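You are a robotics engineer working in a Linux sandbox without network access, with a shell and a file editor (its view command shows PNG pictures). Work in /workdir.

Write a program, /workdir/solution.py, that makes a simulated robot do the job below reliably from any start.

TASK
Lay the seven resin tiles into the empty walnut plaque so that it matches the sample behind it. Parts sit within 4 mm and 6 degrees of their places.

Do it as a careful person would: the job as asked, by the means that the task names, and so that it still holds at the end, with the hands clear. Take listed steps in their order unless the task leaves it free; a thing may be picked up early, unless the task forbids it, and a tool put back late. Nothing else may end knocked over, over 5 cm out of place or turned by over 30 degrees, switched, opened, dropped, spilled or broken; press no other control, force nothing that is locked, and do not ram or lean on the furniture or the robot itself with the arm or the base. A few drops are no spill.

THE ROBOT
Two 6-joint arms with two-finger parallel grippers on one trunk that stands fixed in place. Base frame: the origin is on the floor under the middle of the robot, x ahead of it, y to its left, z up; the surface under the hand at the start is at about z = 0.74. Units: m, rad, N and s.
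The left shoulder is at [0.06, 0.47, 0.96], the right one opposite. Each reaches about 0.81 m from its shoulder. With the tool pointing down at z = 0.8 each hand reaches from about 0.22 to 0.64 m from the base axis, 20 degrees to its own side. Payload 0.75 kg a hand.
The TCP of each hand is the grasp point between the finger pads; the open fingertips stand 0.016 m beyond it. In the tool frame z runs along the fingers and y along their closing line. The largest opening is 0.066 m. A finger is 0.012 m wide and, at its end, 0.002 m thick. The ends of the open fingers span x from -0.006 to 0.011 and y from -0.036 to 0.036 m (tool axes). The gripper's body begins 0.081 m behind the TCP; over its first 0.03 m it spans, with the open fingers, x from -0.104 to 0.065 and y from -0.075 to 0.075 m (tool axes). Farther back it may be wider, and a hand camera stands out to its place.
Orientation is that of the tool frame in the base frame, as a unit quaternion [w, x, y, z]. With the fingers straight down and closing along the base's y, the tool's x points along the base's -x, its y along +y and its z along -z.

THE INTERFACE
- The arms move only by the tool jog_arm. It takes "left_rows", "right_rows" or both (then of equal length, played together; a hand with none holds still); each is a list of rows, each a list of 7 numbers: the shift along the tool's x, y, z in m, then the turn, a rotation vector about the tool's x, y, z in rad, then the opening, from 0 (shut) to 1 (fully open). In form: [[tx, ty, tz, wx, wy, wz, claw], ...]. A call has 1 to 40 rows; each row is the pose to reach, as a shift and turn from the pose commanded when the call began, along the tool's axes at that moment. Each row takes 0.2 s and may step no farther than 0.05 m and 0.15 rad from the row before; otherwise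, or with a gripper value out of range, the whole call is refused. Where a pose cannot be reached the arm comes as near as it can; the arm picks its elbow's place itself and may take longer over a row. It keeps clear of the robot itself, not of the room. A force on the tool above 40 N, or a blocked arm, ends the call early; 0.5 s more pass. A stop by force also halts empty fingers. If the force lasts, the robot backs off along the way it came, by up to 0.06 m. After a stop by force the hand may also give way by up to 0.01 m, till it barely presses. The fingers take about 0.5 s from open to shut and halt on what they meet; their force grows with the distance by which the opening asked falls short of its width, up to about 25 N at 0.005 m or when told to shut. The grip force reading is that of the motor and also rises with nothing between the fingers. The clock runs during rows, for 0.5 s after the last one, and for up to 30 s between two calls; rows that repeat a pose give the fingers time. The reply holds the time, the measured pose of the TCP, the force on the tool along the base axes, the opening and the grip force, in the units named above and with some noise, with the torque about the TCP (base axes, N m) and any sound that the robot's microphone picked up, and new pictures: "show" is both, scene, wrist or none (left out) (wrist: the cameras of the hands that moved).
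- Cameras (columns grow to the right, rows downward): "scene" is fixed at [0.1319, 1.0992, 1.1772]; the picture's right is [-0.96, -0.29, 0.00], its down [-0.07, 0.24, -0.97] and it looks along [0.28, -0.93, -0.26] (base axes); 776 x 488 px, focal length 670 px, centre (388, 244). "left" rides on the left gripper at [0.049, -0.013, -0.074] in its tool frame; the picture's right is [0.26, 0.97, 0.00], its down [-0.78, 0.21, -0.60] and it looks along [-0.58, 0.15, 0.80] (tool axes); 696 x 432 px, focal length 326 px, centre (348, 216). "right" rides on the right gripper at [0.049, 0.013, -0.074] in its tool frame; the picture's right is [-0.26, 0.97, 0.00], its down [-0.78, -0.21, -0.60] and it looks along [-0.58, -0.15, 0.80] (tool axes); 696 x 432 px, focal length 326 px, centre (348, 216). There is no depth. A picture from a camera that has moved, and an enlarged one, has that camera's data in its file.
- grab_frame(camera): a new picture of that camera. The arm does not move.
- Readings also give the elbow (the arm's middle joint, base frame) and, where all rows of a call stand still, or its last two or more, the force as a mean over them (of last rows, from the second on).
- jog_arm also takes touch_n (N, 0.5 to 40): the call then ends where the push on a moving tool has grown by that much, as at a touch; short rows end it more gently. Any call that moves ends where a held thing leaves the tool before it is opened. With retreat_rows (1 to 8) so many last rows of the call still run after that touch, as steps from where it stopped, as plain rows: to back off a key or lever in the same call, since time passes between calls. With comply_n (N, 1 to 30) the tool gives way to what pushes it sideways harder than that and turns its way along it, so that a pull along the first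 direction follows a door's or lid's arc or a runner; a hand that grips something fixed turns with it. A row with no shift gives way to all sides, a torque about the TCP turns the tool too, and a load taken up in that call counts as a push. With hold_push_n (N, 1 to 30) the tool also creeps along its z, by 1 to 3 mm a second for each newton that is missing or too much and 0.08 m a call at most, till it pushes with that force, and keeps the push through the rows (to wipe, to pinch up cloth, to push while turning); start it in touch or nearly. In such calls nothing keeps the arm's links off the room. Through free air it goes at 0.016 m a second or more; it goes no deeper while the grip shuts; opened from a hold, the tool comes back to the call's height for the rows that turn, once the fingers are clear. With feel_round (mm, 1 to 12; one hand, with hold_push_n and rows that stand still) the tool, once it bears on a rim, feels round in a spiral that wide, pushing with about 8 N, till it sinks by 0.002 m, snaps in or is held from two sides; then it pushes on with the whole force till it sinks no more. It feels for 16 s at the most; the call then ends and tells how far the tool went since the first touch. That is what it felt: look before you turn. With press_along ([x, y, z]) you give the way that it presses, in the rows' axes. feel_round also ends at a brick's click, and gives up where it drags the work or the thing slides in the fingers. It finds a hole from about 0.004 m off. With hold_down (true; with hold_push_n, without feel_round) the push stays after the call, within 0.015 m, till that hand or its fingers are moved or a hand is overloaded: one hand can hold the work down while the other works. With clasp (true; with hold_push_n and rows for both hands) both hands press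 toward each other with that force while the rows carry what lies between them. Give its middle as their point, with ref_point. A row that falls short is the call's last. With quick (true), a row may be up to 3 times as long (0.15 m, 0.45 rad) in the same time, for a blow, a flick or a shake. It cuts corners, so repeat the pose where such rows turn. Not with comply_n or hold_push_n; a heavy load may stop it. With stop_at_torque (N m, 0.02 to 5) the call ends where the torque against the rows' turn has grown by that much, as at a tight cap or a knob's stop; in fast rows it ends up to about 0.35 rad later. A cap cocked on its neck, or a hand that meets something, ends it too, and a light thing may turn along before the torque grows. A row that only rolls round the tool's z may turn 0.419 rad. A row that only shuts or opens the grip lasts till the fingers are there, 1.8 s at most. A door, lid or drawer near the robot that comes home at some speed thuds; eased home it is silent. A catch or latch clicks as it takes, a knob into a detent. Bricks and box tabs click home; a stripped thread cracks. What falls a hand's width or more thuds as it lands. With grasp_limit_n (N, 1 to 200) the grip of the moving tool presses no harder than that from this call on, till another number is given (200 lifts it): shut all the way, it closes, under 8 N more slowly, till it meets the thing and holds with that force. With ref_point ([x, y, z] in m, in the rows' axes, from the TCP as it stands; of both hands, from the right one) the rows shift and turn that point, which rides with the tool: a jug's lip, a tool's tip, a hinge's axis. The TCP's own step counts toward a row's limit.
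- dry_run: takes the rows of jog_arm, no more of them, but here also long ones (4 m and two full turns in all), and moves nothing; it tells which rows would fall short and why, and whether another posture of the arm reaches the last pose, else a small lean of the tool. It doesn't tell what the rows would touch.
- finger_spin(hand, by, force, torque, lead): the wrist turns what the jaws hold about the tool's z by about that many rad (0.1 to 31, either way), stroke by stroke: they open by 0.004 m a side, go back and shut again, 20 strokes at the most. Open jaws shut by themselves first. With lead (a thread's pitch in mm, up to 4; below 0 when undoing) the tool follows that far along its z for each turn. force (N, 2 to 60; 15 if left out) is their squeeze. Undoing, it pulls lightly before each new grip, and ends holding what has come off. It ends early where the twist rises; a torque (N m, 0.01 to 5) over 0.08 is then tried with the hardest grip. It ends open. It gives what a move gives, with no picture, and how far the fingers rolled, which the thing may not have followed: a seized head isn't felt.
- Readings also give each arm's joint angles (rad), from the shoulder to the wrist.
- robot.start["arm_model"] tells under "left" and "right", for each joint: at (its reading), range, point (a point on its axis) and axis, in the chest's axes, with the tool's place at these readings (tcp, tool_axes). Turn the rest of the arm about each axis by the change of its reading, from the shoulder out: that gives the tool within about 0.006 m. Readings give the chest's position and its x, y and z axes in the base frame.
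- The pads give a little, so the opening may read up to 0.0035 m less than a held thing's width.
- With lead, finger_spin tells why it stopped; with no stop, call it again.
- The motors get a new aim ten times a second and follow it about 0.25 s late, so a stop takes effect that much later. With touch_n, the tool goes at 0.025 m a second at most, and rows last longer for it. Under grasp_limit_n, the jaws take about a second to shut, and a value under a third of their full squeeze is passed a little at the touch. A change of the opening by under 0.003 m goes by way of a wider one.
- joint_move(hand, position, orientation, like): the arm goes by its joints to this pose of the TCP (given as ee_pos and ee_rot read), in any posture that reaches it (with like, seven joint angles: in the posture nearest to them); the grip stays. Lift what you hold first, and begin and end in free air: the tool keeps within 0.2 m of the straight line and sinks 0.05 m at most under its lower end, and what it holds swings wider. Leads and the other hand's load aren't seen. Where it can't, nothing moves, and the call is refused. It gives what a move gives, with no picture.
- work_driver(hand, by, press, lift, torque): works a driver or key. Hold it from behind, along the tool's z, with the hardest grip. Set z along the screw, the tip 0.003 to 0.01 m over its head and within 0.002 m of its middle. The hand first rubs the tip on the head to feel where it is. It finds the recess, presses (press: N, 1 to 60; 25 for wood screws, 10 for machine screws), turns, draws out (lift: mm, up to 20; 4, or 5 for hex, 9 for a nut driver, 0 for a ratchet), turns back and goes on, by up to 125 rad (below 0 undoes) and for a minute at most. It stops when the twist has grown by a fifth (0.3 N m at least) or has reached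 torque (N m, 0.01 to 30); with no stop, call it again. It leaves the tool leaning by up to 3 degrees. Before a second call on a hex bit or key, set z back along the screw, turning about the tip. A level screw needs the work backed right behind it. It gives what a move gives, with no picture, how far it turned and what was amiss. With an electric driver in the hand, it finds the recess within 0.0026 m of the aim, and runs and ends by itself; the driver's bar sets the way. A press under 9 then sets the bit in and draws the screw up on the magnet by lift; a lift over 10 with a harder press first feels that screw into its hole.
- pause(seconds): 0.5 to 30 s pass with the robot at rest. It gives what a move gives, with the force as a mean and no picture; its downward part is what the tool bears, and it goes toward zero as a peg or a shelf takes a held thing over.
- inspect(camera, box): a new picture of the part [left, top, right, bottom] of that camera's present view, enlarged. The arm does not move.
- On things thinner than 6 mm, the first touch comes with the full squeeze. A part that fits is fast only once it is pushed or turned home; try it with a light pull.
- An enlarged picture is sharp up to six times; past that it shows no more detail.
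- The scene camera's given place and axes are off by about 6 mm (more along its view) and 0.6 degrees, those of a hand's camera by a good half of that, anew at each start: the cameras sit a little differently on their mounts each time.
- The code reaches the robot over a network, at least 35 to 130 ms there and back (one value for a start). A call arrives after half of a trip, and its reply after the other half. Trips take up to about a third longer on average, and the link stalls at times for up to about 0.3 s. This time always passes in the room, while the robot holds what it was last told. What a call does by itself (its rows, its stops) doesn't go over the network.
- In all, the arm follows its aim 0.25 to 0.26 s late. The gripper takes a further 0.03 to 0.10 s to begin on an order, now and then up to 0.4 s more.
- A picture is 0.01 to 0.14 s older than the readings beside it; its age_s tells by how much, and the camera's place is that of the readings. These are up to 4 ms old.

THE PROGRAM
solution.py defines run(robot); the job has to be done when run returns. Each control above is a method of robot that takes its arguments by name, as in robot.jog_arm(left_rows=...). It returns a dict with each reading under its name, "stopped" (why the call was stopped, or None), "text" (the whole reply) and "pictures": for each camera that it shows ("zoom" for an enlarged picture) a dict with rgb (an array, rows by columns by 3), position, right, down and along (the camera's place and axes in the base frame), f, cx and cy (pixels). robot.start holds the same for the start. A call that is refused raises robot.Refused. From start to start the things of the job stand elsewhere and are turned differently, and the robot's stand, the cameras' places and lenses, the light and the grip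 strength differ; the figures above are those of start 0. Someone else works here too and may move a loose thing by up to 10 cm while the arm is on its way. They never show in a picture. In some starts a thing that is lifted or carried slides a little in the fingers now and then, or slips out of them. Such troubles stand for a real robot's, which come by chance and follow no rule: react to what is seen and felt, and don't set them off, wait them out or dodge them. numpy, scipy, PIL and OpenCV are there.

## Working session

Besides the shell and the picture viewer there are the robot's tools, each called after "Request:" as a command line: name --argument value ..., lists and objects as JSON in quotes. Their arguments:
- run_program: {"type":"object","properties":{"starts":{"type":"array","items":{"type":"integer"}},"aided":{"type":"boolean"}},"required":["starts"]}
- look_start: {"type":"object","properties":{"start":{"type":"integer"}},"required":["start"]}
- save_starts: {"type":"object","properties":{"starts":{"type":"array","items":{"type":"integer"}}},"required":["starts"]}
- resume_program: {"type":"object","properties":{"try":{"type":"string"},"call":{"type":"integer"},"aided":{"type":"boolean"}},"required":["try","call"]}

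Start 0 reads:
time_s: 0.0
left_ee_pos: [0.3335, 0.1169, 1.0061]
left_ee_rot: [-0.007, 0.002, 1.0, 0.01]
left_ft_force: [-0.4, -0.1, -0.2]
left_torque: [-0.03, -0.02, -0.01]
left_finger_gap: 0.0658
left_grasp_force: 0.1
left_joint angles: [0.913, 0.323, 0.0, 1.312, 0.0, 1.529, 0.908]
left_elbow: [0.1518, 0.3491, 1.2275]
right_ee_pos: [0.3162, -0.159, 1.0365]
right_ee_rot: [-0.006, -0.002, 1.0, -0.008]
right_ft_force: [-0.4, 0.7, 0.0]
right_torque: [0.01, 0.01, 0.02]
right_finger_gap: 0.0659
right_grasp_force: 0.1
right_joint angles: [0.881, 0.162, 0.0, 1.443, 0.0, 1.557, 0.876]
right_elbow: [0.1273, -0.3876, 1.2463]
chest position: [0.0001, 0.0001, 0.96]
chest axes: [[1.0, 0.0, 0.0], [0.0, 1.0, 0.0], [0.0, 0.0, 1.0]]
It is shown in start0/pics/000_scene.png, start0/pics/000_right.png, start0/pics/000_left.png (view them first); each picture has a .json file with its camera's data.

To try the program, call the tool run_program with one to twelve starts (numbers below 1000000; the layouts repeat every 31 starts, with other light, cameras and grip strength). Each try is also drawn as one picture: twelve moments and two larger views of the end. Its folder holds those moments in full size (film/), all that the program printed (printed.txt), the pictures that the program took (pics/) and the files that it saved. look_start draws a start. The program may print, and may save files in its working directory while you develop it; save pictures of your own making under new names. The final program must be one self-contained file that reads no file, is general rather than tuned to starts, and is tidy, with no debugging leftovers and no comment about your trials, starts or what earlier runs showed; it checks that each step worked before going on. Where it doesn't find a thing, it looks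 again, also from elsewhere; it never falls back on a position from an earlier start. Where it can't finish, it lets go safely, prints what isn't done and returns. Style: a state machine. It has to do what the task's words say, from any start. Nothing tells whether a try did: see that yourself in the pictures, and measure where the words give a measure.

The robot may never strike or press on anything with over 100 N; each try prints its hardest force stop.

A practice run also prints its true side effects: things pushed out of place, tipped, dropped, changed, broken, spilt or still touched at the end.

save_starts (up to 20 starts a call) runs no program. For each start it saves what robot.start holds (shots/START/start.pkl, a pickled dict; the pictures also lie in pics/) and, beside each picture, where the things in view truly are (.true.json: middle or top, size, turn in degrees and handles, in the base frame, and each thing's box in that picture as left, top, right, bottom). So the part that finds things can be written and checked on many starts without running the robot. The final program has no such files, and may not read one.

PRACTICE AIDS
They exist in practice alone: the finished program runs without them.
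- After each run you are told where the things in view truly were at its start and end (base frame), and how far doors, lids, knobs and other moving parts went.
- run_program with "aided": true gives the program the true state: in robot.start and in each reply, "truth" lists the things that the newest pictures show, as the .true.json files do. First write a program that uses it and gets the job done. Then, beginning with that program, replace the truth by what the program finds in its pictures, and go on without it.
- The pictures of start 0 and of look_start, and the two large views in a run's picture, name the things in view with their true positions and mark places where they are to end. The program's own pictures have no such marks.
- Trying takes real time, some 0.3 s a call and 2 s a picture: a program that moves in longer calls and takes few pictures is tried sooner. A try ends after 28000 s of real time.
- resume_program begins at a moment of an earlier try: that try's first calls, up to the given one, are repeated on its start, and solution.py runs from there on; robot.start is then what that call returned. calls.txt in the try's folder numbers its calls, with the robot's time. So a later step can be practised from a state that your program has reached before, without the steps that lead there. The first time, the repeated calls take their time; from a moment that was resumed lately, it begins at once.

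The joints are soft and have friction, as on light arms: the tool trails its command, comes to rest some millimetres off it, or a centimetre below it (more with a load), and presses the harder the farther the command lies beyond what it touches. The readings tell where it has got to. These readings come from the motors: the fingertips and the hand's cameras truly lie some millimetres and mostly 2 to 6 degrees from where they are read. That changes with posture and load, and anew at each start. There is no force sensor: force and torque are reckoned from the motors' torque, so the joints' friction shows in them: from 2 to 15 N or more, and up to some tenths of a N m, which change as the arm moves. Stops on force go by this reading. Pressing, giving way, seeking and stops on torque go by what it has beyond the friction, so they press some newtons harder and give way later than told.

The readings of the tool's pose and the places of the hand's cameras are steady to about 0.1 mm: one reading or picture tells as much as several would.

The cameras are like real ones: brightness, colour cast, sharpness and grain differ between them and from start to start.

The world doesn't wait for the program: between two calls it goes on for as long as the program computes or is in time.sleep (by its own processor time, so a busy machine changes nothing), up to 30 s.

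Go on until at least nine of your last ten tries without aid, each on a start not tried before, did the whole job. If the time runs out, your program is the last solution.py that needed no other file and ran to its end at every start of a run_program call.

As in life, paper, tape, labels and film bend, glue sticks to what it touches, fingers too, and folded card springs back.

```bash
cd /workdir; ls -laR . | head -50; cat start0/pics/*.json; nproc; python3 -c "import cv2, scipy, numpy; print(cv2.__version__, scipy.__version__, numpy.__version__)"; python3 --version
```

```text
.:
total 16
drwxr-xr-x  4 agent agent 4096 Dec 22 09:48 .
drwxr-xr-x 22 root  root  4096 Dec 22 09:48 ..
drwxr-xr-x  2 agent agent 4096 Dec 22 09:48 pics
drwxr-xr-x  3 agent agent 4096 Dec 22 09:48 start0

./pics:
total 8
drwxr-xr-x 2 agent agent 4096 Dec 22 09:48 .
drwxr-xr-x 4 agent agent 4096 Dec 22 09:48 ..

./start0:
total 12
drwxr-xr-x 3 agent agent 4096 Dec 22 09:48 .
drwxr-xr-x 4 agent agent 4096 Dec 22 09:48 ..
drwxr-xr-x 2 agent agent 4096 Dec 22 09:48 pics

./start0/pics:
total 1172
drwxr-xr-x 2 agent agent   4096 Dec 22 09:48 .
drwxr-xr-x 3 agent agent   4096 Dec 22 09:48 ..
-rw-r--r-- 1 agent agent    198 Jan  1  1970 000_left.json
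-rw-r--r-- 1 agent agent 381760 Jan  1  1970 000_left.png
-rw-r--r-- 1 agent agent    199 Jan  1  1970 000_right.json
-rw-r--r-- 1 agent agent 333508 Jan  1  1970 000_right.png
-rw-r--r-- 1 agent agent    197 Jan  1  1970 000_scene.json
-rw-r--r-- 1 agent agent 455805 Jan  1  1970 000_scene.png
{"position": [0.2853, 0.1027, 1.0798], "right": [-0.2524, 0.9674, 0.0204], "down": [0.7853, 0.1925, 0.5884], "along": [0.5653, 0.1645, -0.8083], "f": 326.2, "cx": 348.0, "cy": 216.0, "age_s": 0.046}{"position": [0.268, -0.145, 1.1105], "right": [0.2517, 0.9676, -0.0192], "down": [0.7845, -0.1924, 0.5895], "along": [0.5666, -0.1634, -0.8076], "f": 326.2, "cx": 348.0, "cy": 216.0, "age_s": 0.052}{"position": [0.1319, 1.0992, 1.1772], "right": [-0.9578, -0.2875, 0.0], "down": [-0.0734, 0.2445, -0.9669], "along": [0.278, -0.926, -0.2552], "f": 670.4, "cx": 388.0, "cy": 244.0, "age_s": 0.057}2
4.12.0 1.16.1 2.3.5
Python 3.13.15
```

View /workdir/start0/pics/000_scene.png

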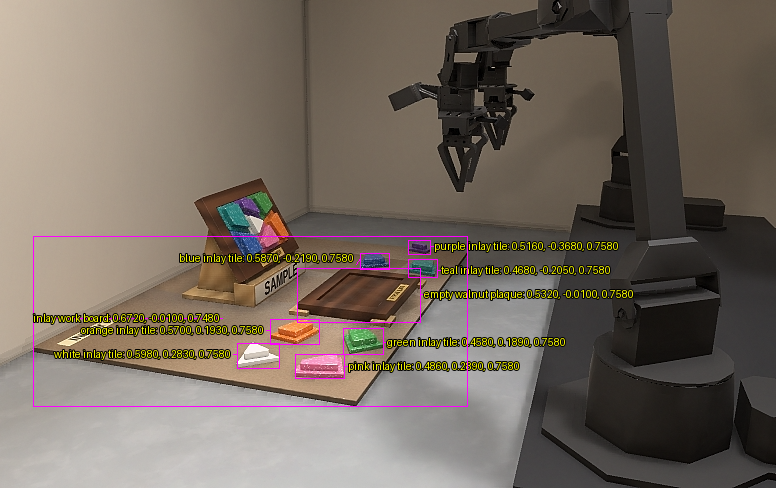

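View /workdir/start0/pics/000_right.png

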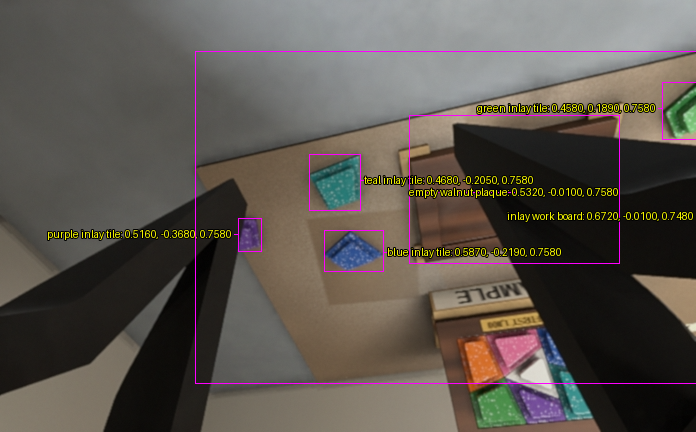

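View /workdir/start0/pics/000_left.png

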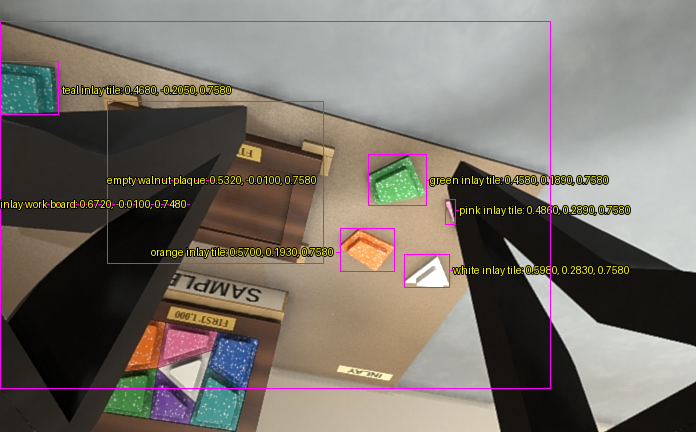

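Request:
save_starts --starts '[0,1,2,3,4,5,6,7,8,9,10,11,12,13,14,15,16,17,18,19]'

```text
shots/0: start.pkl, pics/000_scene.true.json, pics/000_right.true.json, pics/000_left.true.json
shots/1: start.pkl, pics/000_scene.true.json, pics/000_right.true.json, pics/000_left.true.json
shots/2: start.pkl, pics/000_scene.true.json, pics/000_right.true.json, pics/000_left.true.json
shots/3: start.pkl, pics/000_scene.true.json, pics/000_right.true.json, pics/000_left.true.json
shots/4: start.pkl, pics/000_scene.true.json, pics/000_right.true.json, pics/000_left.true.json
shots/5: start.pkl, pics/000_scene.true.json, pics/000_right.true.json, pics/000_left.true.json
shots/6: start.pkl, pics/000_scene.true.json, pics/000_right.true.json, pics/000_left.true.json
shots/7: start.pkl, pics/000_scene.true.json, pics/000_right.true.json, pics/000_left.true.json
shots/8: start.pkl, pics/000_scene.true.json, pics/000_right.true.json, pics/000_left.true.json
shots/9: start.pkl, pics/000_scene.true.json, pics/000_right.true.json, pics/000_left.true.json
shots/10: start.pkl, pics/000_scene.true.json, pics/000_right.true.json, pics/000_left.true.json
shots/11: start.pkl, pics/000_scene.true.json, pics/000_right.true.json, pics/000_left.true.json
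shots/12: start.pkl, pics/000_scene.true.json, pics/000_right.true.json, pics/000_left.true.json
shots/13: start.pkl, pics/000_scene.true.json, pics/000_right.true.json, pics/000_left.true.json
shots/14: start.pkl, pics/000_scene.true.json, pics/000_right.true.json, pics/000_left.true.json
shots/15: start.pkl, pics/000_scene.true.json, pics/000_right.true.json, pics/000_left.true.json
shots/16: start.pkl, pics/000_scene.true.json, pics/000_right.true.json, pics/000_left.true.json
shots/17: start.pkl, pics/000_scene.true.json, pics/000_right.true.json, pics/000_left.true.json
shots/18: start.pkl, pics/000_scene.true.json, pics/000_right.true.json, pics/000_left.true.json
shots/19: start.pkl, pics/000_scene.true.json, pics/000_right.true.json, pics/000_left.true.json
```

Request:
look_start --start 1

```text
time_s: 0.0
left_ee_pos: [0.3592, 0.215, 1.0531]
left_ee_rot: [-0.008, 0.001, 1.0, 0.007]
left_ft_force: [-0.3, 0.2, 0.2]
left_torque: [0.05, -0.04, -0.04]
left_finger_gap: 0.0659
left_grasp_force: 0.0
left_joint angles: [0.707, 0.129, 0.0, 1.433, 0.0, 1.602, 0.703]
left_elbow: [0.1304, 0.405, 1.2485]
right_ee_pos: [0.3409, -0.0911, 1.0338]
right_ee_rot: [-0.007, -0.004, 1.0, -0.009]
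right_ft_force: [-0.1, 0.8, -0.3]
right_torque: [-0.02, 0.03, 0.0]
right_finger_gap: 0.0659
right_grasp_force: 0.1
right_joint angles: [0.932, 0.422, 0.0, 1.068, 0.002, 1.676, 0.925]
right_elbow: [0.1639, -0.3294, 1.2081]
chest position: [-0.0, -0.0002, 0.96]
chest axes: [[1.0, 0.0004, 0.0], [-0.0004, 1.0, 0.0], [0.0, 0.0, 1.0]]
pictures: runs/002_start1/pics/000_scene.png, runs/002_start1/pics/000_right.png, runs/002_start1/pics/000_left.png
```

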